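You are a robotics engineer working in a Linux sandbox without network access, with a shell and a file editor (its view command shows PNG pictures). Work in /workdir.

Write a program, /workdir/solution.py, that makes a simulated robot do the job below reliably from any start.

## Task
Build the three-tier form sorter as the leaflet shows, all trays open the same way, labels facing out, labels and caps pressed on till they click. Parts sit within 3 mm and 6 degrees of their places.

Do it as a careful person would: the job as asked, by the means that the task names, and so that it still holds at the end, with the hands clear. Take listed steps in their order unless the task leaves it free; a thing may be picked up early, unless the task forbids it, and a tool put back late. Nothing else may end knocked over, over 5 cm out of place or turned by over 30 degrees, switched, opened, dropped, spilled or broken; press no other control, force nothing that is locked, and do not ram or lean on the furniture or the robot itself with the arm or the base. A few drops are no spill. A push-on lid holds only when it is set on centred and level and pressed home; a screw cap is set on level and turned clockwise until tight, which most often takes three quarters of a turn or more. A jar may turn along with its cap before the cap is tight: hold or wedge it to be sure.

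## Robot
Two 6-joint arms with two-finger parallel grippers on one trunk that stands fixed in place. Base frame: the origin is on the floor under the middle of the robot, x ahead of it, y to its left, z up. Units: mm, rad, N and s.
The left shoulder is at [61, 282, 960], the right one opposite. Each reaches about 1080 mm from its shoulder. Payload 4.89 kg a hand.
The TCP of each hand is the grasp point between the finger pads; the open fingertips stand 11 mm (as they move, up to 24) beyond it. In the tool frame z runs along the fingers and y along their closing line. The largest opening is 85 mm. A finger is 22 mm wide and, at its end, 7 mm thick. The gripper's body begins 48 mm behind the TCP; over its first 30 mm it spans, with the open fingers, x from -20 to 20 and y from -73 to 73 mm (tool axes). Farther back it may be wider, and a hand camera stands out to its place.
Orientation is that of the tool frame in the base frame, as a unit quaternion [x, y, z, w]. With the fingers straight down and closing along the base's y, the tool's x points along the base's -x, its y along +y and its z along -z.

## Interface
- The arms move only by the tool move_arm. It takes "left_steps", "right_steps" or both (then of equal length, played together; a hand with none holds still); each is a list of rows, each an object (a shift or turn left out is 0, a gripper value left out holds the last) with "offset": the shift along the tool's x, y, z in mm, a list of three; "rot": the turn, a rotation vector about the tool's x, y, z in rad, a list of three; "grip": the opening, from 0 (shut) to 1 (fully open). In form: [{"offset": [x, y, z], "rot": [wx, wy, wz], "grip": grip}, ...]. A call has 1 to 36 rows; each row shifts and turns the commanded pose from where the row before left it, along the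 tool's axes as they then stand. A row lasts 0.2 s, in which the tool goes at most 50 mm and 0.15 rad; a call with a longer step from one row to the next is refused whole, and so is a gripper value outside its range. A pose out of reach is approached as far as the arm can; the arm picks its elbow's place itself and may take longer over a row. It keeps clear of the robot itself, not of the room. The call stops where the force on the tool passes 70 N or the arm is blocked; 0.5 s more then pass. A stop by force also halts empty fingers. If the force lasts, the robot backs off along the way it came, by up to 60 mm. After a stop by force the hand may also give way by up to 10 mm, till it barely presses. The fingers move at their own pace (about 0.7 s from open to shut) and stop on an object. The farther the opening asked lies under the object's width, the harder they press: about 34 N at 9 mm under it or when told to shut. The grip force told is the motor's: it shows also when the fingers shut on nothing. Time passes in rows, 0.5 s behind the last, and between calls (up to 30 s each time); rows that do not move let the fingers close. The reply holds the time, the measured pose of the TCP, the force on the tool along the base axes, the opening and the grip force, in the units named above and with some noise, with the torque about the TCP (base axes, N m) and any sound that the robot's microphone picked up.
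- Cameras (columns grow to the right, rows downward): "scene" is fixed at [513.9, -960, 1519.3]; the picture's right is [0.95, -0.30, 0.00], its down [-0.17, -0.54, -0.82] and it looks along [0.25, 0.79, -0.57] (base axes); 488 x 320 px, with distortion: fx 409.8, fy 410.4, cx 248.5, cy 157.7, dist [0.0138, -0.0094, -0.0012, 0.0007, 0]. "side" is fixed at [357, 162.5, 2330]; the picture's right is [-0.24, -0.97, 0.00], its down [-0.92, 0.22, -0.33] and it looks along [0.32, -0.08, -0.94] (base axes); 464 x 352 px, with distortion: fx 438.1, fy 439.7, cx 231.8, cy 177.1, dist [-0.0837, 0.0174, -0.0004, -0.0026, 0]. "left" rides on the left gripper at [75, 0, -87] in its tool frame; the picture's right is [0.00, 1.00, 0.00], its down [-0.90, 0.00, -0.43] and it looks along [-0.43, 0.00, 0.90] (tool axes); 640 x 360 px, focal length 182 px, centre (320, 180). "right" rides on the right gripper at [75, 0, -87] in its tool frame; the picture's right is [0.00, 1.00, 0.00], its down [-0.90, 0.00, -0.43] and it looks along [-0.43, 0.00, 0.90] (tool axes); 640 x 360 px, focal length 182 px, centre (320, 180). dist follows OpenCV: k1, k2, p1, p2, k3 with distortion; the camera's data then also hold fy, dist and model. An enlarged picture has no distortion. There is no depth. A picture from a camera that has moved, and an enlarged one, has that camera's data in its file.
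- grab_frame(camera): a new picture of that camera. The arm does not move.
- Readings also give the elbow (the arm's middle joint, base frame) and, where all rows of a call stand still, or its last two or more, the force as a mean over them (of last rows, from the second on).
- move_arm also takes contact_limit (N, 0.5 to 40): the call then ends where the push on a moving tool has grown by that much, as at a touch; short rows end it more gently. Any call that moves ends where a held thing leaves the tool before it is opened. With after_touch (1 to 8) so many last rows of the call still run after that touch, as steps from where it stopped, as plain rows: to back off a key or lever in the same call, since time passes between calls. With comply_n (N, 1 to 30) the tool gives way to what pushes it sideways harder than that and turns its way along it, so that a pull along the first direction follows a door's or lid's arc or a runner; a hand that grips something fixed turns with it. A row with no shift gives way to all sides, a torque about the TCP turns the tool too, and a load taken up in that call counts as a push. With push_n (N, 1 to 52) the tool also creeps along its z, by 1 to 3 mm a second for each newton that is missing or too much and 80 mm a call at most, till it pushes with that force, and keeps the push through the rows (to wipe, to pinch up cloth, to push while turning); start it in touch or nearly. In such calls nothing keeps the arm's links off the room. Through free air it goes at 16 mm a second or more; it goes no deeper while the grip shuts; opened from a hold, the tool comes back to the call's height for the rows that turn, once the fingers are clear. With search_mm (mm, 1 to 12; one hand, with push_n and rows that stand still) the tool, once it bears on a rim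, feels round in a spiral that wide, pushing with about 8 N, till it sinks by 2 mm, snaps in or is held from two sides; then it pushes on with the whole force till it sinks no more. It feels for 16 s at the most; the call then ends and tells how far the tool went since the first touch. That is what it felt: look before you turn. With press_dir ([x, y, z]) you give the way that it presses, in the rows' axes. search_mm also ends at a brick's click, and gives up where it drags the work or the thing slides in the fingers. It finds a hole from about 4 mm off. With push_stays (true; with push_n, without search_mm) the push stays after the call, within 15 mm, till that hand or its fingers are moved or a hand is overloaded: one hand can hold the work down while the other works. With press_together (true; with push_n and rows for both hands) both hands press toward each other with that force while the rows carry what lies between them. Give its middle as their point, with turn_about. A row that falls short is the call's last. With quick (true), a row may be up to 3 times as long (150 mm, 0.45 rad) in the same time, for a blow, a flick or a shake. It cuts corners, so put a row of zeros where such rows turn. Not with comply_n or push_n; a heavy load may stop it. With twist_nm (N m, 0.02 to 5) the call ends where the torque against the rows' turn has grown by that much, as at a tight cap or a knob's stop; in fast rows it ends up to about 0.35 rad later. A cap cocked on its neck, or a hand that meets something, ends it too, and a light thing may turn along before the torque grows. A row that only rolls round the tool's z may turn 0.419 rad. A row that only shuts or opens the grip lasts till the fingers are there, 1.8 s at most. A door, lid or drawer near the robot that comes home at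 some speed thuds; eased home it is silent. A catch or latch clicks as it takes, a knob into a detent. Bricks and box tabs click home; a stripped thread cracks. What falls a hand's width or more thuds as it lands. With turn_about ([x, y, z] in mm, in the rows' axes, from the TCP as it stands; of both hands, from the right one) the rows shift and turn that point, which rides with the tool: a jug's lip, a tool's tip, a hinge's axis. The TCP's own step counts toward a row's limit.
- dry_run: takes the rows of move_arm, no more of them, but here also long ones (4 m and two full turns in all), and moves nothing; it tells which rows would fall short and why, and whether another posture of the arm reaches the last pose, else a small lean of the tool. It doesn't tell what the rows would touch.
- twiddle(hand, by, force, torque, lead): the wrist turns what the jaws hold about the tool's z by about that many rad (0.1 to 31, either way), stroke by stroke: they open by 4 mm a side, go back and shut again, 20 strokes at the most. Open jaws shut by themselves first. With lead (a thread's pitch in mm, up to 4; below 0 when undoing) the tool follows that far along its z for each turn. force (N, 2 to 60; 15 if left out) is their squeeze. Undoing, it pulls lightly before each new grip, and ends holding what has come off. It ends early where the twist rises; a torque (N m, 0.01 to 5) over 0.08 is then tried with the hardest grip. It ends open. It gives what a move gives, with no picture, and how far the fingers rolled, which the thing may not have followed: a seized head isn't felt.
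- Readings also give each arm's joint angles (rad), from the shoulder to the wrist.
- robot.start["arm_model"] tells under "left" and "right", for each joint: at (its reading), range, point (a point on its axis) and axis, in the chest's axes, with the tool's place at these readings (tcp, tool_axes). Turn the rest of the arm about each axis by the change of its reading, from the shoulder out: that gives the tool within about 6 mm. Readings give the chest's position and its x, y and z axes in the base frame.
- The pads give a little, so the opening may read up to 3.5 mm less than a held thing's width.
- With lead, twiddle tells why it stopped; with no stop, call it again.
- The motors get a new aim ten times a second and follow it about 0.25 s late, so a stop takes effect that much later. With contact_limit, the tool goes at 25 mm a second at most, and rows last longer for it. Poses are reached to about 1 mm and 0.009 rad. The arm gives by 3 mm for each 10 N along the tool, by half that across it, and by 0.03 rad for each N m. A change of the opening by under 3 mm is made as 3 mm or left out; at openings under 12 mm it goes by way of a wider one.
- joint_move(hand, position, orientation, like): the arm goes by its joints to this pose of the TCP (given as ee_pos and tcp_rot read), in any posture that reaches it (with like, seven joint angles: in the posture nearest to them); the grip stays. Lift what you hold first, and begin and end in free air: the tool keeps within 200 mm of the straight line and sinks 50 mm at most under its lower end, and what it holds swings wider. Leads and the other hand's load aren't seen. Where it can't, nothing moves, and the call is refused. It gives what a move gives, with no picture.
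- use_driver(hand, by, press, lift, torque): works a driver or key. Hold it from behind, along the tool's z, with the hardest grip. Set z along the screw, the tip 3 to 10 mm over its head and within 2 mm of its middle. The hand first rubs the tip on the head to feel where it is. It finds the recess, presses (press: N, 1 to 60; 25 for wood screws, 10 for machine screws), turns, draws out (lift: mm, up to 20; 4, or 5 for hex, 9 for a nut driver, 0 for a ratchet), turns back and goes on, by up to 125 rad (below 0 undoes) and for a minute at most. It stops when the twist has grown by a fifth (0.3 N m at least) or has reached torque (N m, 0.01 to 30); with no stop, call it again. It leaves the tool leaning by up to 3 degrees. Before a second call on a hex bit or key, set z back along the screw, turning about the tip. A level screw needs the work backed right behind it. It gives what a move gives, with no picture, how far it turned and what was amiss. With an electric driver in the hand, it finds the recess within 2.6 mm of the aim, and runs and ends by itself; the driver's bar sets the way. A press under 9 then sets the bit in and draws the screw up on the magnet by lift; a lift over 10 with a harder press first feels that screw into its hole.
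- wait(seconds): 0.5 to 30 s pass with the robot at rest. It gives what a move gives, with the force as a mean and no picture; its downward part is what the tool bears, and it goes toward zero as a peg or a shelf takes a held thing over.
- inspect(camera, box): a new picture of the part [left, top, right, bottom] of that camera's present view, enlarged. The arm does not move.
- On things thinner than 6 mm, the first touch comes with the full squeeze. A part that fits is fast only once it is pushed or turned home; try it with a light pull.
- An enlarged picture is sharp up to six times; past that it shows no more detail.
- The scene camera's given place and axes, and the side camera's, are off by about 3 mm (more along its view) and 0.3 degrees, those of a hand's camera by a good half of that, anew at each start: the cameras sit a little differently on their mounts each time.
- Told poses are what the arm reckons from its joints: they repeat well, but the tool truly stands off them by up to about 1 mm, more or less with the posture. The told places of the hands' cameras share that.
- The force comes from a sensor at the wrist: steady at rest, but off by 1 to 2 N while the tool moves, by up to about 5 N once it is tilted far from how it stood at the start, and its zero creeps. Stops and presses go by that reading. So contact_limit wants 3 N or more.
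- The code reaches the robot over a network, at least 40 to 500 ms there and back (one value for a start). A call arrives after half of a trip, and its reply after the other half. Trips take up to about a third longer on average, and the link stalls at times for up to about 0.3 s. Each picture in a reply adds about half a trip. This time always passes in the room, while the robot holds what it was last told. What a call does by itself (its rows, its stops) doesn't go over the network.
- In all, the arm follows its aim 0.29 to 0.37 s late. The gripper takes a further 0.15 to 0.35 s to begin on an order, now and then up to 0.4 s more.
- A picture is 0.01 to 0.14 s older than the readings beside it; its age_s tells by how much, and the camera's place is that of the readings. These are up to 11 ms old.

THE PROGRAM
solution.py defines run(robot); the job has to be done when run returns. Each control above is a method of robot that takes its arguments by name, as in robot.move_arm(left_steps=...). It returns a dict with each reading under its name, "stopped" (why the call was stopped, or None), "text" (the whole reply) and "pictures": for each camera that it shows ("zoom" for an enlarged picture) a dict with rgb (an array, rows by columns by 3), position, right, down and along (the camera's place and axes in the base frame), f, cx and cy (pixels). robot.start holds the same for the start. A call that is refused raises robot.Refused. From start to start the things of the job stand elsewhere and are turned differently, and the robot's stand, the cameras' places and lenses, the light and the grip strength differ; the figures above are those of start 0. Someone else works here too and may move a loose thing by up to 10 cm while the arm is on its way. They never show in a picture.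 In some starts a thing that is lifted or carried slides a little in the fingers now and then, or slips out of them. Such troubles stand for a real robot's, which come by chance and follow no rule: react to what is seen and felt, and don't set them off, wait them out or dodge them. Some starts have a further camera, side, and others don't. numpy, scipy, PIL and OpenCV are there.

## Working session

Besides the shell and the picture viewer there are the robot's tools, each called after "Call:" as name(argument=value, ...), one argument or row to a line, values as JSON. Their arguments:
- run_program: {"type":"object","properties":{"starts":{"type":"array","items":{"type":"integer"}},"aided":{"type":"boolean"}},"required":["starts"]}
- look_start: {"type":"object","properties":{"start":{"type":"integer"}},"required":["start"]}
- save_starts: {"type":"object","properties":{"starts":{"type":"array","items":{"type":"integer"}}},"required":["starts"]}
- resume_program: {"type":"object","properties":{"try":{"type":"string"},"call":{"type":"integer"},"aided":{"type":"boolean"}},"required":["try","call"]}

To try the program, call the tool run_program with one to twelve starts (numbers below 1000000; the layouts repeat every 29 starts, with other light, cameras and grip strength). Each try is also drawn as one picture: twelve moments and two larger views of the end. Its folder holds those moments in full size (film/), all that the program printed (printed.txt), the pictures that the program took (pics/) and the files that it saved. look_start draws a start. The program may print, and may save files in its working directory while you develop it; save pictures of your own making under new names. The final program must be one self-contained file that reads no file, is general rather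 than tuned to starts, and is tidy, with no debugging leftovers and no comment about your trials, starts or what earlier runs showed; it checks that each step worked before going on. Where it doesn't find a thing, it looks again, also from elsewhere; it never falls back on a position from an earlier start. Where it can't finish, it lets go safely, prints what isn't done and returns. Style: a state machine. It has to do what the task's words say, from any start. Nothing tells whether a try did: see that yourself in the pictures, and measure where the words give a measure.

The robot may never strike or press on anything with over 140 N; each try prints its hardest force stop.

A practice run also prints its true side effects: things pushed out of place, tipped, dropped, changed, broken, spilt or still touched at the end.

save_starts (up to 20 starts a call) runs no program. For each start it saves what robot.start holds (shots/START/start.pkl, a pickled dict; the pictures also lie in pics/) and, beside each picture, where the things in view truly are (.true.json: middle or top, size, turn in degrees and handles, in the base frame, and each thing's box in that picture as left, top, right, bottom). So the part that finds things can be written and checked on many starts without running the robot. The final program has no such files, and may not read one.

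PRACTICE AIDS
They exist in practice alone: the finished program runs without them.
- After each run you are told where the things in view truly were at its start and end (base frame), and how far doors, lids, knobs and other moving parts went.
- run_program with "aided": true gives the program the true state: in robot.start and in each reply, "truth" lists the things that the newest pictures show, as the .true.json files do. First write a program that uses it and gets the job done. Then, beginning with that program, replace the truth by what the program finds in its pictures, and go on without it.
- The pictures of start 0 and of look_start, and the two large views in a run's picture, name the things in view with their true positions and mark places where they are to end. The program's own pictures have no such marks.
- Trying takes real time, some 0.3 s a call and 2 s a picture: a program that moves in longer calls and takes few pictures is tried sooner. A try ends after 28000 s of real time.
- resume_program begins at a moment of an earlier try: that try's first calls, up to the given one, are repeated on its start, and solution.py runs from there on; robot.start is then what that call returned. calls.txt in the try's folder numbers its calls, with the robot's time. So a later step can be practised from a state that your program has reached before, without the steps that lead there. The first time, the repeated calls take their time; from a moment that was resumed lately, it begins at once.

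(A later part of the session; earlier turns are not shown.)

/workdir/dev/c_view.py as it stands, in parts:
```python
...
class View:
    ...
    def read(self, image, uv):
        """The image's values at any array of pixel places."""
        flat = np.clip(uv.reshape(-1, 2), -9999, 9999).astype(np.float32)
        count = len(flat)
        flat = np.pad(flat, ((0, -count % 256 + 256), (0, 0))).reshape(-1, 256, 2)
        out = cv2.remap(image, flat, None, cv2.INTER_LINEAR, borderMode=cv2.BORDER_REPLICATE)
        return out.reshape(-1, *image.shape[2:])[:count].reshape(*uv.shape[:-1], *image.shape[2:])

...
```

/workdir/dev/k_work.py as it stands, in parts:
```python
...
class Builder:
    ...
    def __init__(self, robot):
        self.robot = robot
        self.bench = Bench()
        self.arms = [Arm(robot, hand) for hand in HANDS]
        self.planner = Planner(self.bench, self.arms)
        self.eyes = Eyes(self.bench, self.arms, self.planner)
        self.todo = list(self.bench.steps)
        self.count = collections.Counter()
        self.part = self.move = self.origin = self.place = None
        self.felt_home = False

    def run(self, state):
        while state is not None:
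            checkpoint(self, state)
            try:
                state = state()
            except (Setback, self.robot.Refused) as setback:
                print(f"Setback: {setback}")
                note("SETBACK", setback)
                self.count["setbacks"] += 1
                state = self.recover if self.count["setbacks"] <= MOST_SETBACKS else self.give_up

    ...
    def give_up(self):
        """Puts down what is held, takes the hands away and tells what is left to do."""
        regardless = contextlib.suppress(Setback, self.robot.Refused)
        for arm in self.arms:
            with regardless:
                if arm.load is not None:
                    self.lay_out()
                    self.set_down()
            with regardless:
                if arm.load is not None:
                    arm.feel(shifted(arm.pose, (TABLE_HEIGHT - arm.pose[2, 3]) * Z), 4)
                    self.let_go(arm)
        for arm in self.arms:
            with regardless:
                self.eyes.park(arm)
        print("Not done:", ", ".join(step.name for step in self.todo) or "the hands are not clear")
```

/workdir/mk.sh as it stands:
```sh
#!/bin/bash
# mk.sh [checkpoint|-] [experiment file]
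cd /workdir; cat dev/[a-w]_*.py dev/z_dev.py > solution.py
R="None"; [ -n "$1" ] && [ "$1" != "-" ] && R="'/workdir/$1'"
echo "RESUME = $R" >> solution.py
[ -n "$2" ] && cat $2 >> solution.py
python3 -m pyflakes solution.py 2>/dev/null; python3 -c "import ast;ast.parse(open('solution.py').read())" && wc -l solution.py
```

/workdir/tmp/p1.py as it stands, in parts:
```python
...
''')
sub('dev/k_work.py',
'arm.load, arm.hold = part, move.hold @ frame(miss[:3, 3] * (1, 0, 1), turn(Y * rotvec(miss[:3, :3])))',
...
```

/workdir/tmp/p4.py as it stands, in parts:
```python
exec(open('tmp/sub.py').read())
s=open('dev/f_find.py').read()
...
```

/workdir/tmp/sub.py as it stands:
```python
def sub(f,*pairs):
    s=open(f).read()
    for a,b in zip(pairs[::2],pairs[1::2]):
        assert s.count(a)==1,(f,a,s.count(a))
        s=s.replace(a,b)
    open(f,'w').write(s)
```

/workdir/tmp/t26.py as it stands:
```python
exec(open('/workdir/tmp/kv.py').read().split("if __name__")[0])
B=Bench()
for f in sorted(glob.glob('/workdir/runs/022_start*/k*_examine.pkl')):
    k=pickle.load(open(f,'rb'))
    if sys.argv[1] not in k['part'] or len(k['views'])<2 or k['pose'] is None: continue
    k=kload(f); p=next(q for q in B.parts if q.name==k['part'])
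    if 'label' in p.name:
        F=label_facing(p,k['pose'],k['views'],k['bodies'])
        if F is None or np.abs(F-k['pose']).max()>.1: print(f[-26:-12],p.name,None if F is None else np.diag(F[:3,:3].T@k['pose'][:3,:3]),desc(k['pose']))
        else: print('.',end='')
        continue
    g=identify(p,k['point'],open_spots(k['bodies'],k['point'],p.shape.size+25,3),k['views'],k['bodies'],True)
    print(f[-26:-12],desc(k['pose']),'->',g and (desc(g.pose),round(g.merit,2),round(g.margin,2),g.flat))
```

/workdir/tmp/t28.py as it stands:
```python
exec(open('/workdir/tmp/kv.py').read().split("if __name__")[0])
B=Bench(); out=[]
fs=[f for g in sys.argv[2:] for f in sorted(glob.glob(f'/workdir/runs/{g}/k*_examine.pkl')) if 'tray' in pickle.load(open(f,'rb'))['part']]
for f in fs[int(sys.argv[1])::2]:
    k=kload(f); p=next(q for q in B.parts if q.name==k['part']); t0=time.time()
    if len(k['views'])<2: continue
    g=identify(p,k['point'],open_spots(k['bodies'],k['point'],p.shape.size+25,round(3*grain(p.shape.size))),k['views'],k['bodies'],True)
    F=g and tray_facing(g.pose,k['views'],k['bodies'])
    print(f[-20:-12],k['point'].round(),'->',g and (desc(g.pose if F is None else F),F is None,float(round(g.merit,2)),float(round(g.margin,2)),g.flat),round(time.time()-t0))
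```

```bash
cd /workdir && python3 - <<'E'
exec(open('tmp/sub.py').read())
sub('dev/k_work.py','''            except (Setback, self.robot.Refused) as setback:
''','''            except self.setbacks as setback:
''','''        self.robot = robot
        self.bench''','''        self.setbacks = Setback, robot.Refused, ValueError, cv2.error
        self.bench''','contextlib.suppress(Setback, self.robot.Refused)','contextlib.suppress(*self.setbacks)')
E
grep -n "self.robot" dev/k_work.py; (timeout 280 python3 tmp/t26.py label > tmp/o0.txt 2>&1 & timeout 280 python3 tmp/t28.py 0 025_start52 > tmp/o1.txt 2>&1; wait); tail -5 tmp/o0.txt | cut -c1-200; tail -5 tmp/o1.txt | cut -c1-200; ./mk.sh -
```

```text
.........._start25/k0060 blue label None [1039.28 373.39 745.75] yaw 11.33 tilt 90.00
.._start25/k0095 blue label None [1039.26 373.65 745.75] yaw -55.21 tilt 90.00
.._start25/k0128 blue label None [1039.29 373.50 745.75] yaw -116.55 tilt 90.00
......._start27/k0322 red label None [819.62 526.73 745.75] yaw -93.41 tilt 90.00
....
52/k0557 [777. 361. 756.] -> ('[763.86 375.48 755.75] yaw -168.98 tilt 4.04', False, 2.57, 2.57, False) 9
52/k0591 [778. 405. 757.] -> ('[764.23 374.57 755.26] yaw -169.20 tilt 4.04', False, 2.5, 1.26, False) 10
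52/k0637 [761. 378. 757.] -> ('[763.76 375.79 755.43] yaw -168.99 tilt 4.49', False, 2.52, 2.52, False) 9
52/k0661 [742. 399. 756.] -> ('[764.16 375.97 755.62] yaw -169.07 tilt 4.40', False, 2.54, 0.73, False) 9
52/k0702 [739. 354. 757.] -> ('[764.33 374.73 755.19] yaw -169.16 tilt 4.04', False, 2.49, 1.3, False) 9
2632 solution.py
```

Call:
run_program(
  starts=[45,52,67,33,36,37,39,41,42,43,46,47],
)

```text
start 45: the program crashed; ended at 0 s after 0 calls; force stops 0; side effects: none; picture: runs/026_start45/film.png
truly, at the start (base frame, mm): blue form tray middle [851.0, -68.0, 758.0], turned -95.0 degrees; riser middle [719.0, 339.0, 784.0], turned -93.0 degrees; riser middle [675.0, -428.0, 784.0], turned -96.0 degrees; riser middle [765.0, 337.0, 784.0], turned -93.0 degrees; riser middle [949.0, 326.0, 784.0], turned -93.0 degrees; green form tray middle [825.0, 183.0, 766.0], turned -93.0 degrees; riser middle [721.0, -433.0, 784.0], turned -96.0 degrees; riser middle [811.0, 334.0, 784.0], turned -93.0 degrees; riser middle [904.0, -453.0, 784.0], turned -96.0 degrees; riser middle [767.0, -438.0, 784.0], turned -96.0 degrees; red form tray middle [805.0, -291.0, 766.0], turned -96.0 degrees; divider middle [784.0, -490.0, 768.0], turned -6.0 degrees; blue label clip middle [1039.0, 225.0, 746.0], turned 38.0 degrees; green label clip middle [723.0, 398.0, 754.0], turned 112.0 degrees; red label clip middle [868.0, 379.0, 754.0], turned -91.0 degrees; corner cap middle [981.0, 277.0, 749.0], turned -47.0 degrees
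truly, at the end (base frame, mm): blue form tray middle [851.0, -68.0, 758.0], turned -95.0 degrees; riser middle [719.0, 339.0, 784.0], turned -93.0 degrees; riser middle [675.0, -428.0, 784.0], turned -96.0 degrees; riser middle [765.0, 337.0, 784.0], turned -93.0 degrees; riser middle [949.0, 326.0, 784.0], turned -93.0 degrees; green form tray middle [825.0, 183.0, 766.0], turned -93.0 degrees; riser middle [721.0, -433.0, 784.0], turned -96.0 degrees; riser middle [811.0, 334.0, 784.0], turned -93.0 degrees; riser middle [904.0, -453.0, 784.0], turned -96.0 degrees; riser middle [767.0, -438.0, 784.0], turned -96.0 degrees; red form tray middle [805.0, -291.0, 766.0], turned -96.0 degrees; divider middle [784.0, -490.0, 768.0], turned -6.0 degrees; blue label clip middle [1039.0, 225.0, 746.0], turned 38.0 degrees; green label clip middle [723.0, 398.0, 754.0], turned 112.0 degrees; red label clip middle [868.0, 379.0, 754.0], turned -91.0 degrees; corner cap middle [981.0, 277.0, 749.0], turned -47.0 degrees
Traceback (most recent call last):
  File "solution.py", line 2630, in run
    b.run(state)
    ~~~~~^^^^^^^
  File "solution.py", line 2192, in run
    checkpoint(self, state)
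    ~~~~~~~~~~^^^^^^^^^^^^^
  File "solution.py", line 2601, in checkpoint
    pickle.dump(dict(state=state.__name__, start={k: v for k, v in b.arms[0].robot.start.items() if k != 'pictures'} | {'pictures': {k: dict(p, rgb=np.zeros(p['rgb'].shape[:2] + (0,))) for k, p in b.arms[0].robot.start['pictures'].items()}},
    ~~~~~~~~~~~^^^^^^^^^^^^^^^^^^^^^^^^^^^^^^^^^^^^^^^^^^^^^^^^^^^^^^^^^^^^^^^^^^^^^^^^^^^^^^^^^^^^^^^^^^^^^^^^^^^^^^^^^^^^^^^^^^^^^^^^^^^^^^^^^^^^^^^^^^^^^^^^^^^^^^^^^^^^^^^^^^^^^^^^^^^^^^^^^^^^^^^^^^^^^^^^^^^^^^^^^^^^^^^^^^^^^^^^^^^^^^^^^^
_pickle.PicklingError: Can't pickle <class '<run_path>.Setback'>: import of module '<run_path>' failed

start 52: the program crashed; ended at 0 s after 0 calls; force stops 0; side effects: none; picture: runs/026_start52/film.png
truly, at the start (base frame, mm): blue form tray middle [830.0, 96.0, 758.0], turned -86.0 degrees; riser middle [665.0, 475.0, 784.0], turned -88.0 degrees; riser middle [686.0, -311.0, 784.0], turned -87.0 degrees; riser middle [711.0, 477.0, 784.0], turned -88.0 degrees; riser middle [895.0, 485.0, 784.0], turned -88.0 degrees; green form tray middle [770.0, 338.0, 766.0], turned 98.0 degrees; riser middle [732.0, -309.0, 784.0], turned -87.0 degrees; riser middle [757.0, 479.0, 784.0], turned -88.0 degrees; riser middle [916.0, -298.0, 784.0], turned -87.0 degrees; riser middle [778.0, -306.0, 784.0], turned -87.0 degrees; red form tray middle [792.0, -155.0, 766.0], turned -87.0 degrees; divider middle [804.0, -355.0, 768.0], turned 3.0 degrees; blue label clip middle [890.0, 531.0, 754.0], turned -38.0 degrees; green label clip middle [696.0, 542.0, 754.0], turned 50.0 degrees; red label clip middle [783.0, 565.0, 752.0], turned -68.0 degrees; corner cap middle [947.0, 479.0, 749.0],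 turned -125.0 degrees
truly, at the end (base frame, mm): blue form tray middle [830.0, 96.0, 758.0], turned -86.0 degrees; riser middle [665.0, 475.0, 784.0], turned -88.0 degrees; riser middle [686.0, -311.0, 784.0], turned -87.0 degrees; riser middle [711.0, 477.0, 784.0], turned -88.0 degrees; riser middle [895.0, 485.0, 784.0], turned -88.0 degrees; green form tray middle [770.0, 338.0, 766.0], turned 98.0 degrees; riser middle [732.0, -309.0, 784.0], turned -87.0 degrees; riser middle [757.0, 479.0, 784.0], turned -88.0 degrees; riser middle [916.0, -298.0, 784.0], turned -87.0 degrees; riser middle [778.0, -306.0, 784.0], turned -87.0 degrees; red form tray middle [792.0, -155.0, 766.0], turned -87.0 degrees; divider middle [804.0, -355.0, 768.0], turned 3.0 degrees; blue label clip middle [890.0, 531.0, 754.0], turned -38.0 degrees; green label clip middle [696.0, 542.0, 754.0], turned 50.0 degrees; red label clip middle [783.0, 565.0, 752.0], turned -68.0 degrees; corner cap middle [947.0, 479.0, 749.0], turned -125.0 degrees
Traceback (most recent call last):
  File "solution.py", line 2630, in run
    b.run(state)
    ~~~~~^^^^^^^
  File "solution.py", line 2192, in run
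    checkpoint(self, state)
    ~~~~~~~~~~^^^^^^^^^^^^^
  File "solution.py", line 2601, in checkpoint
    pickle.dump(dict(state=state.__name__, start={k: v for k, v in b.arms[0].robot.start.items() if k != 'pictures'} | {'pictures': {k: dict(p, rgb=np.zeros(p['rgb'].shape[:2] + (0,))) for k, p in b.arms[0].robot.start['pictures'].items()}},
    ~~~~~~~~~~~^^^^^^^^^^^^^^^^^^^^^^^^^^^^^^^^^^^^^^^^^^^^^^^^^^^^^^^^^^^^^^^^^^^^^^^^^^^^^^^^^^^^^^^^^^^^^^^^^^^^^^^^^^^^^^^^^^^^^^^^^^^^^^^^^^^^^^^^^^^^^^^^^^^^^^^^^^^^^^^^^^^^^^^^^^^^^^^^^^^^^^^^^^^^^^^^^^^^^^^^^^^^^^^^^^^^^^^^^^^^^^^^^^
_pickle.PicklingError: Can't pickle <class '<run_path>.Setback'>: import of module '<run_path>' failed

start 67: the program crashed; ended at 0 s after 0 calls; force stops 0; side effects: none; picture: runs/026_start67/film.png
truly, at the start (base frame, mm): blue form tray middle [831.0, -102.0, 758.0], turned -86.0 degrees; riser middle [715.0, 300.0, 784.0], turned -94.0 degrees; riser middle [650.0, -493.0, 784.0], turned -90.0 degrees; riser middle [761.0, 296.0, 784.0], turned -94.0 degrees; riser middle [945.0, 283.0, 784.0], turned -94.0 degrees; green form tray middle [819.0, 142.0, 766.0], turned -94.0 degrees; riser middle [696.0, -493.0, 784.0], turned -90.0 degrees; riser middle [807.0, 293.0, 784.0], turned -94.0 degrees; riser middle [880.0, -494.0, 784.0], turned -90.0 degrees; riser middle [742.0, -493.0, 784.0], turned -90.0 degrees; red form tray middle [765.0, -343.0, 766.0], turned -90.0 degrees; divider middle [764.0, -543.0, 768.0], turned 0.0 degrees; blue label clip middle [1058.0, 214.0, 746.0], turned -98.0 degrees; green label clip middle [766.0, 360.0, 754.0], turned 39.0 degrees; red label clip middle [686.0, 383.0, 746.0], turned 38.0 degrees; corner cap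 middle [893.0, 257.0, 757.0], turned -167.0 degrees
truly, at the end (base frame, mm): blue form tray middle [831.0, -102.0, 758.0], turned -86.0 degrees; riser middle [715.0, 300.0, 784.0], turned -94.0 degrees; riser middle [650.0, -493.0, 784.0], turned -90.0 degrees; riser middle [761.0, 296.0, 784.0], turned -94.0 degrees; riser middle [945.0, 283.0, 784.0], turned -94.0 degrees; green form tray middle [819.0, 142.0, 766.0], turned -94.0 degrees; riser middle [696.0, -493.0, 784.0], turned -90.0 degrees; riser middle [807.0, 293.0, 784.0], turned -94.0 degrees; riser middle [880.0, -494.0, 784.0], turned -90.0 degrees; riser middle [742.0, -493.0, 784.0], turned -90.0 degrees; red form tray middle [765.0, -343.0, 766.0], turned -90.0 degrees; divider middle [764.0, -543.0, 768.0], turned 0.0 degrees; blue label clip middle [1058.0, 214.0, 746.0], turned -98.0 degrees; green label clip middle [766.0, 360.0, 754.0], turned 39.0 degrees; red label clip middle [686.0, 383.0, 746.0], turned 38.0 degrees; corner cap middle [893.0, 257.0, 757.0], turned -167.0 degrees
Traceback (most recent call last):
  File "solution.py", line 2630, in run
    b.run(state)
    ~~~~~^^^^^^^
  File "solution.py", line 2192, in run
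    checkpoint(self, state)
    ~~~~~~~~~~^^^^^^^^^^^^^
  File "solution.py", line 2601, in checkpoint
    pickle.dump(dict(state=state.__name__, start={k: v for k, v in b.arms[0].robot.start.items() if k != 'pictures'} | {'pictures': {k: dict(p, rgb=np.zeros(p['rgb'].shape[:2] + (0,))) for k, p in b.arms[0].robot.start['pictures'].items()}},
    ~~~~~~~~~~~^^^^^^^^^^^^^^^^^^^^^^^^^^^^^^^^^^^^^^^^^^^^^^^^^^^^^^^^^^^^^^^^^^^^^^^^^^^^^^^^^^^^^^^^^^^^^^^^^^^^^^^^^^^^^^^^^^^^^^^^^^^^^^^^^^^^^^^^^^^^^^^^^^^^^^^^^^^^^^^^^^^^^^^^^^^^^^^^^^^^^^^^^^^^^^^^^^^^^^^^^^^^^^^^^^^^^^^^^^^^^^^^^^
_pickle.PicklingError: Can't pickle <class '<run_path>.Setback'>: import of module '<run_path>' failed

start 33: the program crashed; ended at 0 s after 0 calls; force stops 0; side effects: none; picture: runs/026_start33/film.png
truly, at the start (base frame, mm): blue form tray middle [849.0, 73.0, 758.0], turned -89.0 degrees; riser middle [668.0, 447.0, 784.0], turned -85.0 degrees; riser middle [725.0, -316.0, 784.0], turned -85.0 degrees; riser middle [714.0, 451.0, 784.0], turned -85.0 degrees; riser middle [897.0, 467.0, 784.0], turned -85.0 degrees; green form tray middle [795.0, 307.0, 766.0], turned -85.0 degrees; riser middle [771.0, -313.0, 784.0], turned -85.0 degrees; riser middle [760.0, 455.0, 784.0], turned -85.0 degrees; riser middle [954.0, -298.0, 784.0], turned -85.0 degrees; riser middle [817.0, -309.0, 784.0], turned -85.0 degrees; red form tray middle [827.0, -158.0, 766.0], turned -85.0 degrees; divider middle [843.0, -357.0, 768.0], turned 5.0 degrees; blue label clip middle [1072.0, 452.0, 746.0], turned -16.0 degrees; green label clip middle [877.0, 560.0, 750.0], turned -28.0 degrees; red label clip middle [658.0, 535.0, 751.0], turned 55.0 degrees; corner cap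 middle [805.0, 459.0, 767.0], turned -175.0 degrees
truly, at the end (base frame, mm): blue form tray middle [849.0, 73.0, 758.0], turned -89.0 degrees; riser middle [668.0, 447.0, 784.0], turned -85.0 degrees; riser middle [725.0, -316.0, 784.0], turned -85.0 degrees; riser middle [714.0, 451.0, 784.0], turned -85.0 degrees; riser middle [897.0, 467.0, 784.0], turned -85.0 degrees; green form tray middle [795.0, 307.0, 766.0], turned -85.0 degrees; riser middle [771.0, -313.0, 784.0], turned -85.0 degrees; riser middle [760.0, 455.0, 784.0], turned -85.0 degrees; riser middle [954.0, -298.0, 784.0], turned -85.0 degrees; riser middle [817.0, -309.0, 784.0], turned -85.0 degrees; red form tray middle [827.0, -158.0, 766.0], turned -85.0 degrees; divider middle [843.0, -357.0, 768.0], turned 5.0 degrees; blue label clip middle [1072.0, 452.0, 746.0], turned -16.0 degrees; green label clip middle [877.0, 560.0, 750.0], turned -28.0 degrees; red label clip middle [658.0, 535.0, 751.0], turned 55.0 degrees; corner cap middle [805.0, 459.0, 767.0], turned -175.0 degrees
Traceback (most recent call last):
  File "solution.py", line 2630, in run
    b.run(state)
    ~~~~~^^^^^^^
  File "solution.py", line 2192, in run
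    checkpoint(self, state)
    ~~~~~~~~~~^^^^^^^^^^^^^
  File "solution.py", line 2601, in checkpoint
    pickle.dump(dict(state=state.__name__, start={k: v for k, v in b.arms[0].robot.start.items() if k != 'pictures'} | {'pictures': {k: dict(p, rgb=np.zeros(p['rgb'].shape[:2] + (0,))) for k, p in b.arms[0].robot.start['pictures'].items()}},
    ~~~~~~~~~~~^^^^^^^^^^^^^^^^^^^^^^^^^^^^^^^^^^^^^^^^^^^^^^^^^^^^^^^^^^^^^^^^^^^^^^^^^^^^^^^^^^^^^^^^^^^^^^^^^^^^^^^^^^^^^^^^^^^^^^^^^^^^^^^^^^^^^^^^^^^^^^^^^^^^^^^^^^^^^^^^^^^^^^^^^^^^^^^^^^^^^^^^^^^^^^^^^^^^^^^^^^^^^^^^^^^^^^^^^^^^^^^^^^
_pickle.PicklingError: Can't pickle <class '<run_path>.Setback'>: import of module '<run_path>' failed

start 36: the program crashed; ended at 0 s after 0 calls; force stops 0; side effects: none; picture: runs/026_start36/film.png
truly, at the start (base frame, mm): blue form tray middle [843.0, -8.0, 758.0], turned -88.0 degrees; riser middle [718.0, 381.0, 784.0], turned -91.0 degrees; riser middle [744.0, -414.0, 784.0], turned -86.0 degrees; riser middle [764.0, 380.0, 784.0], turned -91.0 degrees; riser middle [948.0, 378.0, 784.0], turned -91.0 degrees; green form tray middle [831.0, 229.0, 766.0], turned -91.0 degrees; riser middle [790.0, -411.0, 784.0], turned -86.0 degrees; riser middle [810.0, 380.0, 784.0], turned -91.0 degrees; riser middle [974.0, -400.0, 784.0], turned -86.0 degrees; riser middle [836.0, -408.0, 784.0], turned -86.0 degrees; red form tray middle [850.0, -257.0, 766.0], turned -86.0 degrees; divider middle [862.0, -457.0, 768.0], turned 4.0 degrees; blue label clip middle [1084.0, 366.0, 746.0], turned 25.0 degrees; green label clip middle [865.0, 461.0, 751.0], turned 177.0 degrees; red label clip middle [707.0, 426.0, 754.0], turned 25.0 degrees; corner cap middle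 [1013.0, 347.0, 749.0], turned 38.0 degrees
truly, at the end (base frame, mm): blue form tray middle [843.0, -8.0, 758.0], turned -88.0 degrees; riser middle [718.0, 381.0, 784.0], turned -91.0 degrees; riser middle [744.0, -414.0, 784.0], turned -86.0 degrees; riser middle [764.0, 380.0, 784.0], turned -91.0 degrees; riser middle [948.0, 378.0, 784.0], turned -91.0 degrees; green form tray middle [831.0, 229.0, 766.0], turned -91.0 degrees; riser middle [790.0, -411.0, 784.0], turned -86.0 degrees; riser middle [810.0, 380.0, 784.0], turned -91.0 degrees; riser middle [974.0, -400.0, 784.0], turned -86.0 degrees; riser middle [836.0, -408.0, 784.0], turned -86.0 degrees; red form tray middle [850.0, -257.0, 766.0], turned -86.0 degrees; divider middle [862.0, -457.0, 768.0], turned 4.0 degrees; blue label clip middle [1084.0, 366.0, 746.0], turned 25.0 degrees; green label clip middle [865.0, 461.0, 751.0], turned 177.0 degrees; red label clip middle [707.0, 426.0, 754.0], turned 25.0 degrees; corner cap middle [1013.0, 347.0, 749.0], turned 38.0 degrees
Traceback (most recent call last):
  File "solution.py", line 2630, in run
    b.run(state)
    ~~~~~^^^^^^^
  File "solution.py", line 2192, in run
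    checkpoint(self, state)
    ~~~~~~~~~~^^^^^^^^^^^^^
  File "solution.py", line 2601, in checkpoint
    pickle.dump(dict(state=state.__name__, start={k: v for k, v in b.arms[0].robot.start.items() if k != 'pictures'} | {'pictures': {k: dict(p, rgb=np.zeros(p['rgb'].shape[:2] + (0,))) for k, p in b.arms[0].robot.start['pictures'].items()}},
    ~~~~~~~~~~~^^^^^^^^^^^^^^^^^^^^^^^^^^^^^^^^^^^^^^^^^^^^^^^^^^^^^^^^^^^^^^^^^^^^^^^^^^^^^^^^^^^^^^^^^^^^^^^^^^^^^^^^^^^^^^^^^^^^^^^^^^^^^^^^^^^^^^^^^^^^^^^^^^^^^^^^^^^^^^^^^^^^^^^^^^^^^^^^^^^^^^^^^^^^^^^^^^^^^^^^^^^^^^^^^^^^^^^^^^^^^^^^^^
_pickle.PicklingError: Can't pickle <class '<run_path>.Setback'>: import of module '<run_path>' failed

start 37: the program crashed; ended at 0 s after 0 calls; force stops 0; side effects: none; picture: runs/026_start37/film.png
truly, at the start (base frame, mm): blue form tray middle [808.0, -33.0, 758.0], turned -96.0 degrees; riser middle [671.0, 361.0, 784.0], turned -93.0 degrees; riser middle [668.0, -450.0, 784.0], turned -83.0 degrees; riser middle [717.0, 359.0, 784.0], turned -93.0 degrees; riser middle [900.0, 349.0, 784.0], turned -93.0 degrees; green form tray middle [777.0, 205.0, 766.0], turned -93.0 degrees; riser middle [713.0, -444.0, 784.0], turned -83.0 degrees; riser middle [763.0, 356.0, 784.0], turned -93.0 degrees; riser middle [896.0, -422.0, 784.0], turned -83.0 degrees; riser middle [759.0, -439.0, 784.0], turned -83.0 degrees; red form tray middle [764.0, -287.0, 766.0], turned -83.0 degrees; divider middle [788.0, -486.0, 768.0], turned 7.0 degrees; blue label clip middle [1038.0, 262.0, 746.0], turned 97.0 degrees; green label clip middle [674.0, 430.0, 754.0], turned 1.0 degrees; red label clip middle [788.0, 405.0, 758.0], turned -3.0 degrees; corner cap middle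 [956.0, 231.0, 749.0], turned 94.0 degrees
truly, at the end (base frame, mm): blue form tray middle [808.0, -33.0, 758.0], turned -96.0 degrees; riser middle [671.0, 361.0, 784.0], turned -93.0 degrees; riser middle [668.0, -450.0, 784.0], turned -83.0 degrees; riser middle [717.0, 359.0, 784.0], turned -93.0 degrees; riser middle [900.0, 349.0, 784.0], turned -93.0 degrees; green form tray middle [777.0, 205.0, 766.0], turned -93.0 degrees; riser middle [713.0, -444.0, 784.0], turned -83.0 degrees; riser middle [763.0, 356.0, 784.0], turned -93.0 degrees; riser middle [896.0, -422.0, 784.0], turned -83.0 degrees; riser middle [759.0, -439.0, 784.0], turned -83.0 degrees; red form tray middle [764.0, -287.0, 766.0], turned -83.0 degrees; divider middle [788.0, -486.0, 768.0], turned 7.0 degrees; blue label clip middle [1038.0, 262.0, 746.0], turned 97.0 degrees; green label clip middle [674.0, 430.0, 754.0], turned 1.0 degrees; red label clip middle [788.0, 405.0, 758.0], turned -3.0 degrees; corner cap middle [956.0, 231.0, 749.0], turned 94.0 degrees
Traceback (most recent call last):
  File "solution.py", line 2630, in run
    b.run(state)
    ~~~~~^^^^^^^
  File "solution.py", line 2192, in run
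    checkpoint(self, state)
    ~~~~~~~~~~^^^^^^^^^^^^^
  File "solution.py", line 2601, in checkpoint
    pickle.dump(dict(state=state.__name__, start={k: v for k, v in b.arms[0].robot.start.items() if k != 'pictures'} | {'pictures': {k: dict(p, rgb=np.zeros(p['rgb'].shape[:2] + (0,))) for k, p in b.arms[0].robot.start['pictures'].items()}},
    ~~~~~~~~~~~^^^^^^^^^^^^^^^^^^^^^^^^^^^^^^^^^^^^^^^^^^^^^^^^^^^^^^^^^^^^^^^^^^^^^^^^^^^^^^^^^^^^^^^^^^^^^^^^^^^^^^^^^^^^^^^^^^^^^^^^^^^^^^^^^^^^^^^^^^^^^^^^^^^^^^^^^^^^^^^^^^^^^^^^^^^^^^^^^^^^^^^^^^^^^^^^^^^^^^^^^^^^^^^^^^^^^^^^^^^^^^^^^^
_pickle.PicklingError: Can't pickle <class '<run_path>.Setback'>: import of module '<run_path>' failed

start 39: the program crashed; ended at 0 s after 0 calls; force stops 0; side effects: none; picture: runs/026_start39/film.png
truly, at the start (base frame, mm): blue form tray middle [832.0, -6.0, 758.0], turned -89.0 degrees; riser middle [723.0, 408.0, 784.0], turned -94.0 degrees; riser middle [701.0, -383.0, 784.0], turned -92.0 degrees; riser middle [769.0, 406.0, 784.0], turned -94.0 degrees; riser middle [952.0, 394.0, 784.0], turned -94.0 degrees; green form tray middle [827.0, 251.0, 766.0], turned -94.0 degrees; riser middle [747.0, -385.0, 784.0], turned -92.0 degrees; riser middle [814.0, 403.0, 784.0], turned -94.0 degrees; riser middle [931.0, -393.0, 784.0], turned -92.0 degrees; riser middle [793.0, -387.0, 784.0], turned -92.0 degrees; red form tray middle [822.0, -238.0, 766.0], turned -92.0 degrees; divider middle [814.0, -438.0, 768.0], turned -2.0 degrees; blue label clip middle [1077.0, 300.0, 746.0], turned -107.0 degrees; green label clip middle [772.0, 466.0, 754.0], turned -34.0 degrees; red label clip middle [879.0, 464.0, 754.0], turned 80.0 degrees; corner cap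 middle [995.0, 410.0, 749.0], turned -150.0 degrees
truly, at the end (base frame, mm): blue form tray middle [832.0, -6.0, 758.0], turned -89.0 degrees; riser middle [723.0, 408.0, 784.0], turned -94.0 degrees; riser middle [701.0, -383.0, 784.0], turned -92.0 degrees; riser middle [769.0, 406.0, 784.0], turned -94.0 degrees; riser middle [952.0, 394.0, 784.0], turned -94.0 degrees; green form tray middle [827.0, 251.0, 766.0], turned -94.0 degrees; riser middle [747.0, -385.0, 784.0], turned -92.0 degrees; riser middle [814.0, 403.0, 784.0], turned -94.0 degrees; riser middle [931.0, -393.0, 784.0], turned -92.0 degrees; riser middle [793.0, -387.0, 784.0], turned -92.0 degrees; red form tray middle [822.0, -238.0, 766.0], turned -92.0 degrees; divider middle [814.0, -438.0, 768.0], turned -2.0 degrees; blue label clip middle [1077.0, 300.0, 746.0], turned -107.0 degrees; green label clip middle [772.0, 466.0, 754.0], turned -34.0 degrees; red label clip middle [879.0, 464.0, 754.0], turned 80.0 degrees; corner cap middle [995.0, 410.0, 749.0], turned -150.0 degrees
Traceback (most recent call last):
  File "solution.py", line 2630, in run
    b.run(state)
    ~~~~~^^^^^^^
  File "solution.py", line 2192, in run
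    checkpoint(self, state)
    ~~~~~~~~~~^^^^^^^^^^^^^
  File "solution.py", line 2601, in checkpoint
    pickle.dump(dict(state=state.__name__, start={k: v for k, v in b.arms[0].robot.start.items() if k != 'pictures'} | {'pictures': {k: dict(p, rgb=np.zeros(p['rgb'].shape[:2] + (0,))) for k, p in b.arms[0].robot.start['pictures'].items()}},
    ~~~~~~~~~~~^^^^^^^^^^^^^^^^^^^^^^^^^^^^^^^^^^^^^^^^^^^^^^^^^^^^^^^^^^^^^^^^^^^^^^^^^^^^^^^^^^^^^^^^^^^^^^^^^^^^^^^^^^^^^^^^^^^^^^^^^^^^^^^^^^^^^^^^^^^^^^^^^^^^^^^^^^^^^^^^^^^^^^^^^^^^^^^^^^^^^^^^^^^^^^^^^^^^^^^^^^^^^^^^^^^^^^^^^^^^^^^^^^
_pickle.PicklingError: Can't pickle <class '<run_path>.Setback'>: import of module '<run_path>' failed

start 41: the program crashed; ended at 0 s after 0 calls; force stops 0; side effects: none; picture: runs/026_start41/film.png
truly, at the start (base frame, mm): blue form tray middle [858.0, 0.0, 758.0], turned -94.0 degrees; riser middle [739.0, 398.0, 784.0], turned -95.0 degrees; riser middle [687.0, -374.0, 784.0], turned -91.0 degrees; riser middle [785.0, 394.0, 784.0], turned -95.0 degrees; riser middle [968.0, 377.0, 784.0], turned -95.0 degrees; green form tray middle [840.0, 238.0, 766.0], turned -95.0 degrees; riser middle [733.0, -375.0, 784.0], turned -91.0 degrees; riser middle [830.0, 389.0, 784.0], turned -95.0 degrees; riser middle [917.0, -379.0, 784.0], turned -91.0 degrees; riser middle [779.0, -376.0, 784.0], turned -91.0 degrees; red form tray middle [805.0, -226.0, 766.0], turned -91.0 degrees; divider middle [801.0, -426.0, 768.0], turned -1.0 degrees; blue label clip middle [947.0, 429.0, 758.0], turned -5.0 degrees; green label clip middle [729.0, 454.0, 754.0], turned -42.0 degrees; red label clip middle [858.0, 437.0, 758.0], turned -5.0 degrees; corner cap middle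 [876.0, 385.0, 767.0], turned 175.0 degrees
truly, at the end (base frame, mm): blue form tray middle [858.0, 0.0, 758.0], turned -94.0 degrees; riser middle [739.0, 398.0, 784.0], turned -95.0 degrees; riser middle [687.0, -374.0, 784.0], turned -91.0 degrees; riser middle [785.0, 394.0, 784.0], turned -95.0 degrees; riser middle [968.0, 377.0, 784.0], turned -95.0 degrees; green form tray middle [840.0, 238.0, 766.0], turned -95.0 degrees; riser middle [733.0, -375.0, 784.0], turned -91.0 degrees; riser middle [830.0, 389.0, 784.0], turned -95.0 degrees; riser middle [917.0, -379.0, 784.0], turned -91.0 degrees; riser middle [779.0, -376.0, 784.0], turned -91.0 degrees; red form tray middle [805.0, -226.0, 766.0], turned -91.0 degrees; divider middle [801.0, -426.0, 768.0], turned -1.0 degrees; blue label clip middle [947.0, 429.0, 758.0], turned -5.0 degrees; green label clip middle [729.0, 454.0, 754.0], turned -42.0 degrees; red label clip middle [858.0, 437.0, 758.0], turned -5.0 degrees; corner cap middle [876.0, 385.0, 767.0], turned 175.0 degrees
Traceback (most recent call last):
  File "solution.py", line 2630, in run
    b.run(state)
    ~~~~~^^^^^^^
  File "solution.py", line 2192, in run
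    checkpoint(self, state)
    ~~~~~~~~~~^^^^^^^^^^^^^
  File "solution.py", line 2601, in checkpoint
    pickle.dump(dict(state=state.__name__, start={k: v for k, v in b.arms[0].robot.start.items() if k != 'pictures'} | {'pictures': {k: dict(p, rgb=np.zeros(p['rgb'].shape[:2] + (0,))) for k, p in b.arms[0].robot.start['pictures'].items()}},
    ~~~~~~~~~~~^^^^^^^^^^^^^^^^^^^^^^^^^^^^^^^^^^^^^^^^^^^^^^^^^^^^^^^^^^^^^^^^^^^^^^^^^^^^^^^^^^^^^^^^^^^^^^^^^^^^^^^^^^^^^^^^^^^^^^^^^^^^^^^^^^^^^^^^^^^^^^^^^^^^^^^^^^^^^^^^^^^^^^^^^^^^^^^^^^^^^^^^^^^^^^^^^^^^^^^^^^^^^^^^^^^^^^^^^^^^^^^^^^
_pickle.PicklingError: Can't pickle <class '<run_path>.Setback'>: import of module '<run_path>' failed

start 42: the program crashed; ended at 0 s after 0 calls; force stops 0; side effects: none; picture: runs/026_start42/film.png
truly, at the start (base frame, mm): blue form tray middle [803.0, 28.0, 758.0], turned -93.0 degrees; riser middle [661.0, 406.0, 784.0], turned -87.0 degrees; riser middle [702.0, -362.0, 784.0], turned -89.0 degrees; riser middle [707.0, 408.0, 784.0], turned -87.0 degrees; riser middle [890.0, 417.0, 784.0], turned -87.0 degrees; green form tray middle [782.0, 262.0, 766.0], turned -87.0 degrees; riser middle [748.0, -361.0, 784.0], turned -89.0 degrees; riser middle [753.0, 410.0, 784.0], turned -87.0 degrees; riser middle [932.0, -357.0, 784.0], turned -89.0 degrees; riser middle [794.0, -360.0, 784.0], turned -89.0 degrees; red form tray middle [813.0, -210.0, 766.0], turned -89.0 degrees; divider middle [819.0, -410.0, 768.0], turned 1.0 degrees; blue label clip middle [1008.0, 451.0, 746.0], turned -56.0 degrees; green label clip middle [855.0, 487.0, 754.0], turned 121.0 degrees; red label clip middle [707.0, 495.0, 751.0], turned -158.0 degrees; corner cap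 middle [793.0, 383.0, 757.0], turned -78.0 degrees
truly, at the end (base frame, mm): blue form tray middle [803.0, 28.0, 758.0], turned -93.0 degrees; riser middle [661.0, 406.0, 784.0], turned -87.0 degrees; riser middle [702.0, -362.0, 784.0], turned -89.0 degrees; riser middle [707.0, 408.0, 784.0], turned -87.0 degrees; riser middle [890.0, 417.0, 784.0], turned -87.0 degrees; green form tray middle [782.0, 262.0, 766.0], turned -87.0 degrees; riser middle [748.0, -361.0, 784.0], turned -89.0 degrees; riser middle [753.0, 410.0, 784.0], turned -87.0 degrees; riser middle [932.0, -357.0, 784.0], turned -89.0 degrees; riser middle [794.0, -360.0, 784.0], turned -89.0 degrees; red form tray middle [813.0, -210.0, 766.0], turned -89.0 degrees; divider middle [819.0, -410.0, 768.0], turned 1.0 degrees; blue label clip middle [1008.0, 451.0, 746.0], turned -56.0 degrees; green label clip middle [855.0, 487.0, 754.0], turned 121.0 degrees; red label clip middle [707.0, 495.0, 751.0], turned -158.0 degrees; corner cap middle [793.0, 383.0, 757.0], turned -78.0 degrees
Traceback (most recent call last):
  File "solution.py", line 2630, in run
    b.run(state)
    ~~~~~^^^^^^^
  File "solution.py", line 2192, in run
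    checkpoint(self, state)
    ~~~~~~~~~~^^^^^^^^^^^^^
  File "solution.py", line 2601, in checkpoint
    pickle.dump(dict(state=state.__name__, start={k: v for k, v in b.arms[0].robot.start.items() if k != 'pictures'} | {'pictures': {k: dict(p, rgb=np.zeros(p['rgb'].shape[:2] + (0,))) for k, p in b.arms[0].robot.start['pictures'].items()}},
    ~~~~~~~~~~~^^^^^^^^^^^^^^^^^^^^^^^^^^^^^^^^^^^^^^^^^^^^^^^^^^^^^^^^^^^^^^^^^^^^^^^^^^^^^^^^^^^^^^^^^^^^^^^^^^^^^^^^^^^^^^^^^^^^^^^^^^^^^^^^^^^^^^^^^^^^^^^^^^^^^^^^^^^^^^^^^^^^^^^^^^^^^^^^^^^^^^^^^^^^^^^^^^^^^^^^^^^^^^^^^^^^^^^^^^^^^^^^^^
_pickle.PicklingError: Can't pickle <class '<run_path>.Setback'>: import of module '<run_path>' failed

start 43: the program crashed; ended at 0 s after 0 calls; force stops 0; side effects: none; picture: runs/026_start43/film.png
truly, at the start (base frame, mm): blue form tray middle [818.0, 1.0, 758.0], turned -89.0 degrees; riser middle [673.0, 383.0, 784.0], turned -90.0 degrees; riser middle [681.0, -376.0, 784.0], turned -93.0 degrees; riser middle [719.0, 382.0, 784.0], turned -90.0 degrees; riser middle [903.0, 382.0, 784.0], turned -90.0 degrees; green form tray middle [788.0, 232.0, 766.0], turned -90.0 degrees; riser middle [727.0, -378.0, 784.0], turned -93.0 degrees; riser middle [765.0, 382.0, 784.0], turned -90.0 degrees; riser middle [911.0, -387.0, 784.0], turned -93.0 degrees; riser middle [773.0, -380.0, 784.0], turned -93.0 degrees; red form tray middle [803.0, -232.0, 766.0], turned -93.0 degrees; divider middle [793.0, -431.0, 768.0], turned -3.0 degrees; blue label clip middle [1068.0, 283.0, 746.0], turned -140.0 degrees; green label clip middle [637.0, 462.0, 751.0], turned 115.0 degrees; red label clip middle [732.0, 437.0, 754.0], turned 24.0 degrees; corner cap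 middle [956.0, 226.0, 749.0], turned -49.0 degrees
truly, at the end (base frame, mm): blue form tray middle [818.0, 1.0, 758.0], turned -89.0 degrees; riser middle [673.0, 383.0, 784.0], turned -90.0 degrees; riser middle [681.0, -376.0, 784.0], turned -93.0 degrees; riser middle [719.0, 382.0, 784.0], turned -90.0 degrees; riser middle [903.0, 382.0, 784.0], turned -90.0 degrees; green form tray middle [788.0, 232.0, 766.0], turned -90.0 degrees; riser middle [727.0, -378.0, 784.0], turned -93.0 degrees; riser middle [765.0, 382.0, 784.0], turned -90.0 degrees; riser middle [911.0, -387.0, 784.0], turned -93.0 degrees; riser middle [773.0, -380.0, 784.0], turned -93.0 degrees; red form tray middle [803.0, -232.0, 766.0], turned -93.0 degrees; divider middle [793.0, -431.0, 768.0], turned -3.0 degrees; blue label clip middle [1068.0, 283.0, 746.0], turned -140.0 degrees; green label clip middle [637.0, 462.0, 751.0], turned 115.0 degrees; red label clip middle [732.0, 437.0, 754.0], turned 24.0 degrees; corner cap middle [956.0, 226.0, 749.0], turned -49.0 degrees
Traceback (most recent call last):
  File "solution.py", line 2630, in run
    b.run(state)
    ~~~~~^^^^^^^
  File "solution.py", line 2192, in run
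    checkpoint(self, state)
    ~~~~~~~~~~^^^^^^^^^^^^^
  File "solution.py", line 2601, in checkpoint
    pickle.dump(dict(state=state.__name__, start={k: v for k, v in b.arms[0].robot.start.items() if k != 'pictures'} | {'pictures': {k: dict(p, rgb=np.zeros(p['rgb'].shape[:2] + (0,))) for k, p in b.arms[0].robot.start['pictures'].items()}},
    ~~~~~~~~~~~^^^^^^^^^^^^^^^^^^^^^^^^^^^^^^^^^^^^^^^^^^^^^^^^^^^^^^^^^^^^^^^^^^^^^^^^^^^^^^^^^^^^^^^^^^^^^^^^^^^^^^^^^^^^^^^^^^^^^^^^^^^^^^^^^^^^^^^^^^^^^^^^^^^^^^^^^^^^^^^^^^^^^^^^^^^^^^^^^^^^^^^^^^^^^^^^^^^^^^^^^^^^^^^^^^^^^^^^^^^^^^^^^^
_pickle.PicklingError: Can't pickle <class '<run_path>.Setback'>: import of module '<run_path>' failed

start 46: the program crashed; ended at 0 s after 0 calls; force stops 0; side effects: none; picture: runs/026_start46/film.png
truly, at the start (base frame, mm): blue form tray middle [822.0, 77.0, 758.0], turned -79.0 degrees; riser middle [643.0, 446.0, 784.0], turned -85.0 degrees; riser middle [710.0, -329.0, 784.0], turned -85.0 degrees; riser middle [689.0, 451.0, 784.0], turned -85.0 degrees; riser middle [872.0, 468.0, 784.0], turned -85.0 degrees; green form tray middle [771.0, 308.0, 766.0], turned -85.0 degrees; riser middle [755.0, -326.0, 784.0], turned -85.0 degrees; riser middle [735.0, 455.0, 784.0], turned -85.0 degrees; riser middle [939.0, -310.0, 784.0], turned -85.0 degrees; riser middle [801.0, -322.0, 784.0], turned -85.0 degrees; red form tray middle [812.0, -170.0, 766.0], turned -85.0 degrees; divider middle [828.0, -370.0, 768.0], turned 5.0 degrees; blue label clip middle [842.0, 516.0, 758.0], turned 5.0 degrees; green label clip middle [664.0, 532.0, 751.0], turned 9.0 degrees; red label clip middle [753.0, 507.0, 758.0], turned 5.0 degrees; corner cap middle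 [933.0, 399.0, 749.0], turned 62.0 degrees
truly, at the end (base frame, mm): blue form tray middle [822.0, 77.0, 758.0], turned -79.0 degrees; riser middle [643.0, 446.0, 784.0], turned -85.0 degrees; riser middle [710.0, -329.0, 784.0], turned -85.0 degrees; riser middle [689.0, 451.0, 784.0], turned -85.0 degrees; riser middle [872.0, 468.0, 784.0], turned -85.0 degrees; green form tray middle [771.0, 308.0, 766.0], turned -85.0 degrees; riser middle [755.0, -326.0, 784.0], turned -85.0 degrees; riser middle [735.0, 455.0, 784.0], turned -85.0 degrees; riser middle [939.0, -310.0, 784.0], turned -85.0 degrees; riser middle [801.0, -322.0, 784.0], turned -85.0 degrees; red form tray middle [812.0, -170.0, 766.0], turned -85.0 degrees; divider middle [828.0, -370.0, 768.0], turned 5.0 degrees; blue label clip middle [842.0, 516.0, 758.0], turned 5.0 degrees; green label clip middle [664.0, 532.0, 751.0], turned 9.0 degrees; red label clip middle [753.0, 507.0, 758.0], turned 5.0 degrees; corner cap middle [933.0, 399.0, 749.0], turned 62.0 degrees
Traceback (most recent call last):
  File "solution.py", line 2630, in run
    b.run(state)
    ~~~~~^^^^^^^
  File "solution.py", line 2192, in run
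    checkpoint(self, state)
    ~~~~~~~~~~^^^^^^^^^^^^^
  File "solution.py", line 2601, in checkpoint
    pickle.dump(dict(state=state.__name__, start={k: v for k, v in b.arms[0].robot.start.items() if k != 'pictures'} | {'pictures': {k: dict(p, rgb=np.zeros(p['rgb'].shape[:2] + (0,))) for k, p in b.arms[0].robot.start['pictures'].items()}},
    ~~~~~~~~~~~^^^^^^^^^^^^^^^^^^^^^^^^^^^^^^^^^^^^^^^^^^^^^^^^^^^^^^^^^^^^^^^^^^^^^^^^^^^^^^^^^^^^^^^^^^^^^^^^^^^^^^^^^^^^^^^^^^^^^^^^^^^^^^^^^^^^^^^^^^^^^^^^^^^^^^^^^^^^^^^^^^^^^^^^^^^^^^^^^^^^^^^^^^^^^^^^^^^^^^^^^^^^^^^^^^^^^^^^^^^^^^^^^^
_pickle.PicklingError: Can't pickle <class '<run_path>.Setback'>: import of module '<run_path>' failed

start 47: the program crashed; ended at 0 s after 0 calls; force stops 0; side effects: none; picture: runs/026_start47/film.png
truly, at the start (base frame, mm): blue form tray middle [834.0, 15.0, 758.0], turned -90.0 degrees; riser middle [697.0, 399.0, 784.0], turned -90.0 degrees; riser middle [696.0, -377.0, 784.0], turned -88.0 degrees; riser middle [743.0, 399.0, 784.0], turned -90.0 degrees; riser middle [927.0, 400.0, 784.0], turned -90.0 degrees; green form tray middle [812.0, 250.0, 766.0], turned -90.0 degrees; riser middle [742.0, -375.0, 784.0], turned -88.0 degrees; riser middle [789.0, 400.0, 784.0], turned -90.0 degrees; riser middle [926.0, -368.0, 784.0], turned -88.0 degrees; riser middle [788.0, -374.0, 784.0], turned -88.0 degrees; red form tray middle [804.0, -223.0, 766.0], turned -88.0 degrees; divider middle [813.0, -423.0, 768.0], turned 2.0 degrees; blue label clip middle [1012.0, 334.0, 746.0], turned 9.0 degrees; green label clip middle [722.0, 449.0, 758.0], turned 0.0 degrees; red label clip middle [662.0, 477.0, 750.0], turned 91.0 degrees; corner cap middle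 [988.0, 237.0, 749.0], turned -176.0 degrees
truly, at the end (base frame, mm): blue form tray middle [834.0, 15.0, 758.0], turned -90.0 degrees; riser middle [697.0, 399.0, 784.0], turned -90.0 degrees; riser middle [696.0, -377.0, 784.0], turned -88.0 degrees; riser middle [743.0, 399.0, 784.0], turned -90.0 degrees; riser middle [927.0, 400.0, 784.0], turned -90.0 degrees; green form tray middle [812.0, 250.0, 766.0], turned -90.0 degrees; riser middle [742.0, -375.0, 784.0], turned -88.0 degrees; riser middle [789.0, 400.0, 784.0], turned -90.0 degrees; riser middle [926.0, -368.0, 784.0], turned -88.0 degrees; riser middle [788.0, -374.0, 784.0], turned -88.0 degrees; red form tray middle [804.0, -223.0, 766.0], turned -88.0 degrees; divider middle [813.0, -423.0, 768.0], turned 2.0 degrees; blue label clip middle [1012.0, 334.0, 746.0], turned 9.0 degrees; green label clip middle [722.0, 449.0, 758.0], turned 0.0 degrees; red label clip middle [662.0, 477.0, 750.0], turned 91.0 degrees; corner cap middle [988.0, 237.0, 749.0], turned -176.0 degrees
Traceback (most recent call last):
  File "solution.py", line 2630, in run
    b.run(state)
    ~~~~~^^^^^^^
  File "solution.py", line 2192, in run
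    checkpoint(self, state)
    ~~~~~~~~~~^^^^^^^^^^^^^
  File "solution.py", line 2601, in checkpoint
    pickle.dump(dict(state=state.__name__, start={k: v for k, v in b.arms[0].robot.start.items() if k != 'pictures'} | {'pictures': {k: dict(p, rgb=np.zeros(p['rgb'].shape[:2] + (0,))) for k, p in b.arms[0].robot.start['pictures'].items()}},
    ~~~~~~~~~~~^^^^^^^^^^^^^^^^^^^^^^^^^^^^^^^^^^^^^^^^^^^^^^^^^^^^^^^^^^^^^^^^^^^^^^^^^^^^^^^^^^^^^^^^^^^^^^^^^^^^^^^^^^^^^^^^^^^^^^^^^^^^^^^^^^^^^^^^^^^^^^^^^^^^^^^^^^^^^^^^^^^^^^^^^^^^^^^^^^^^^^^^^^^^^^^^^^^^^^^^^^^^^^^^^^^^^^^^^^^^^^^^^^
_pickle.PicklingError: Can't pickle <class '<run_path>.Setback'>: import of module '<run_path>' failed
```

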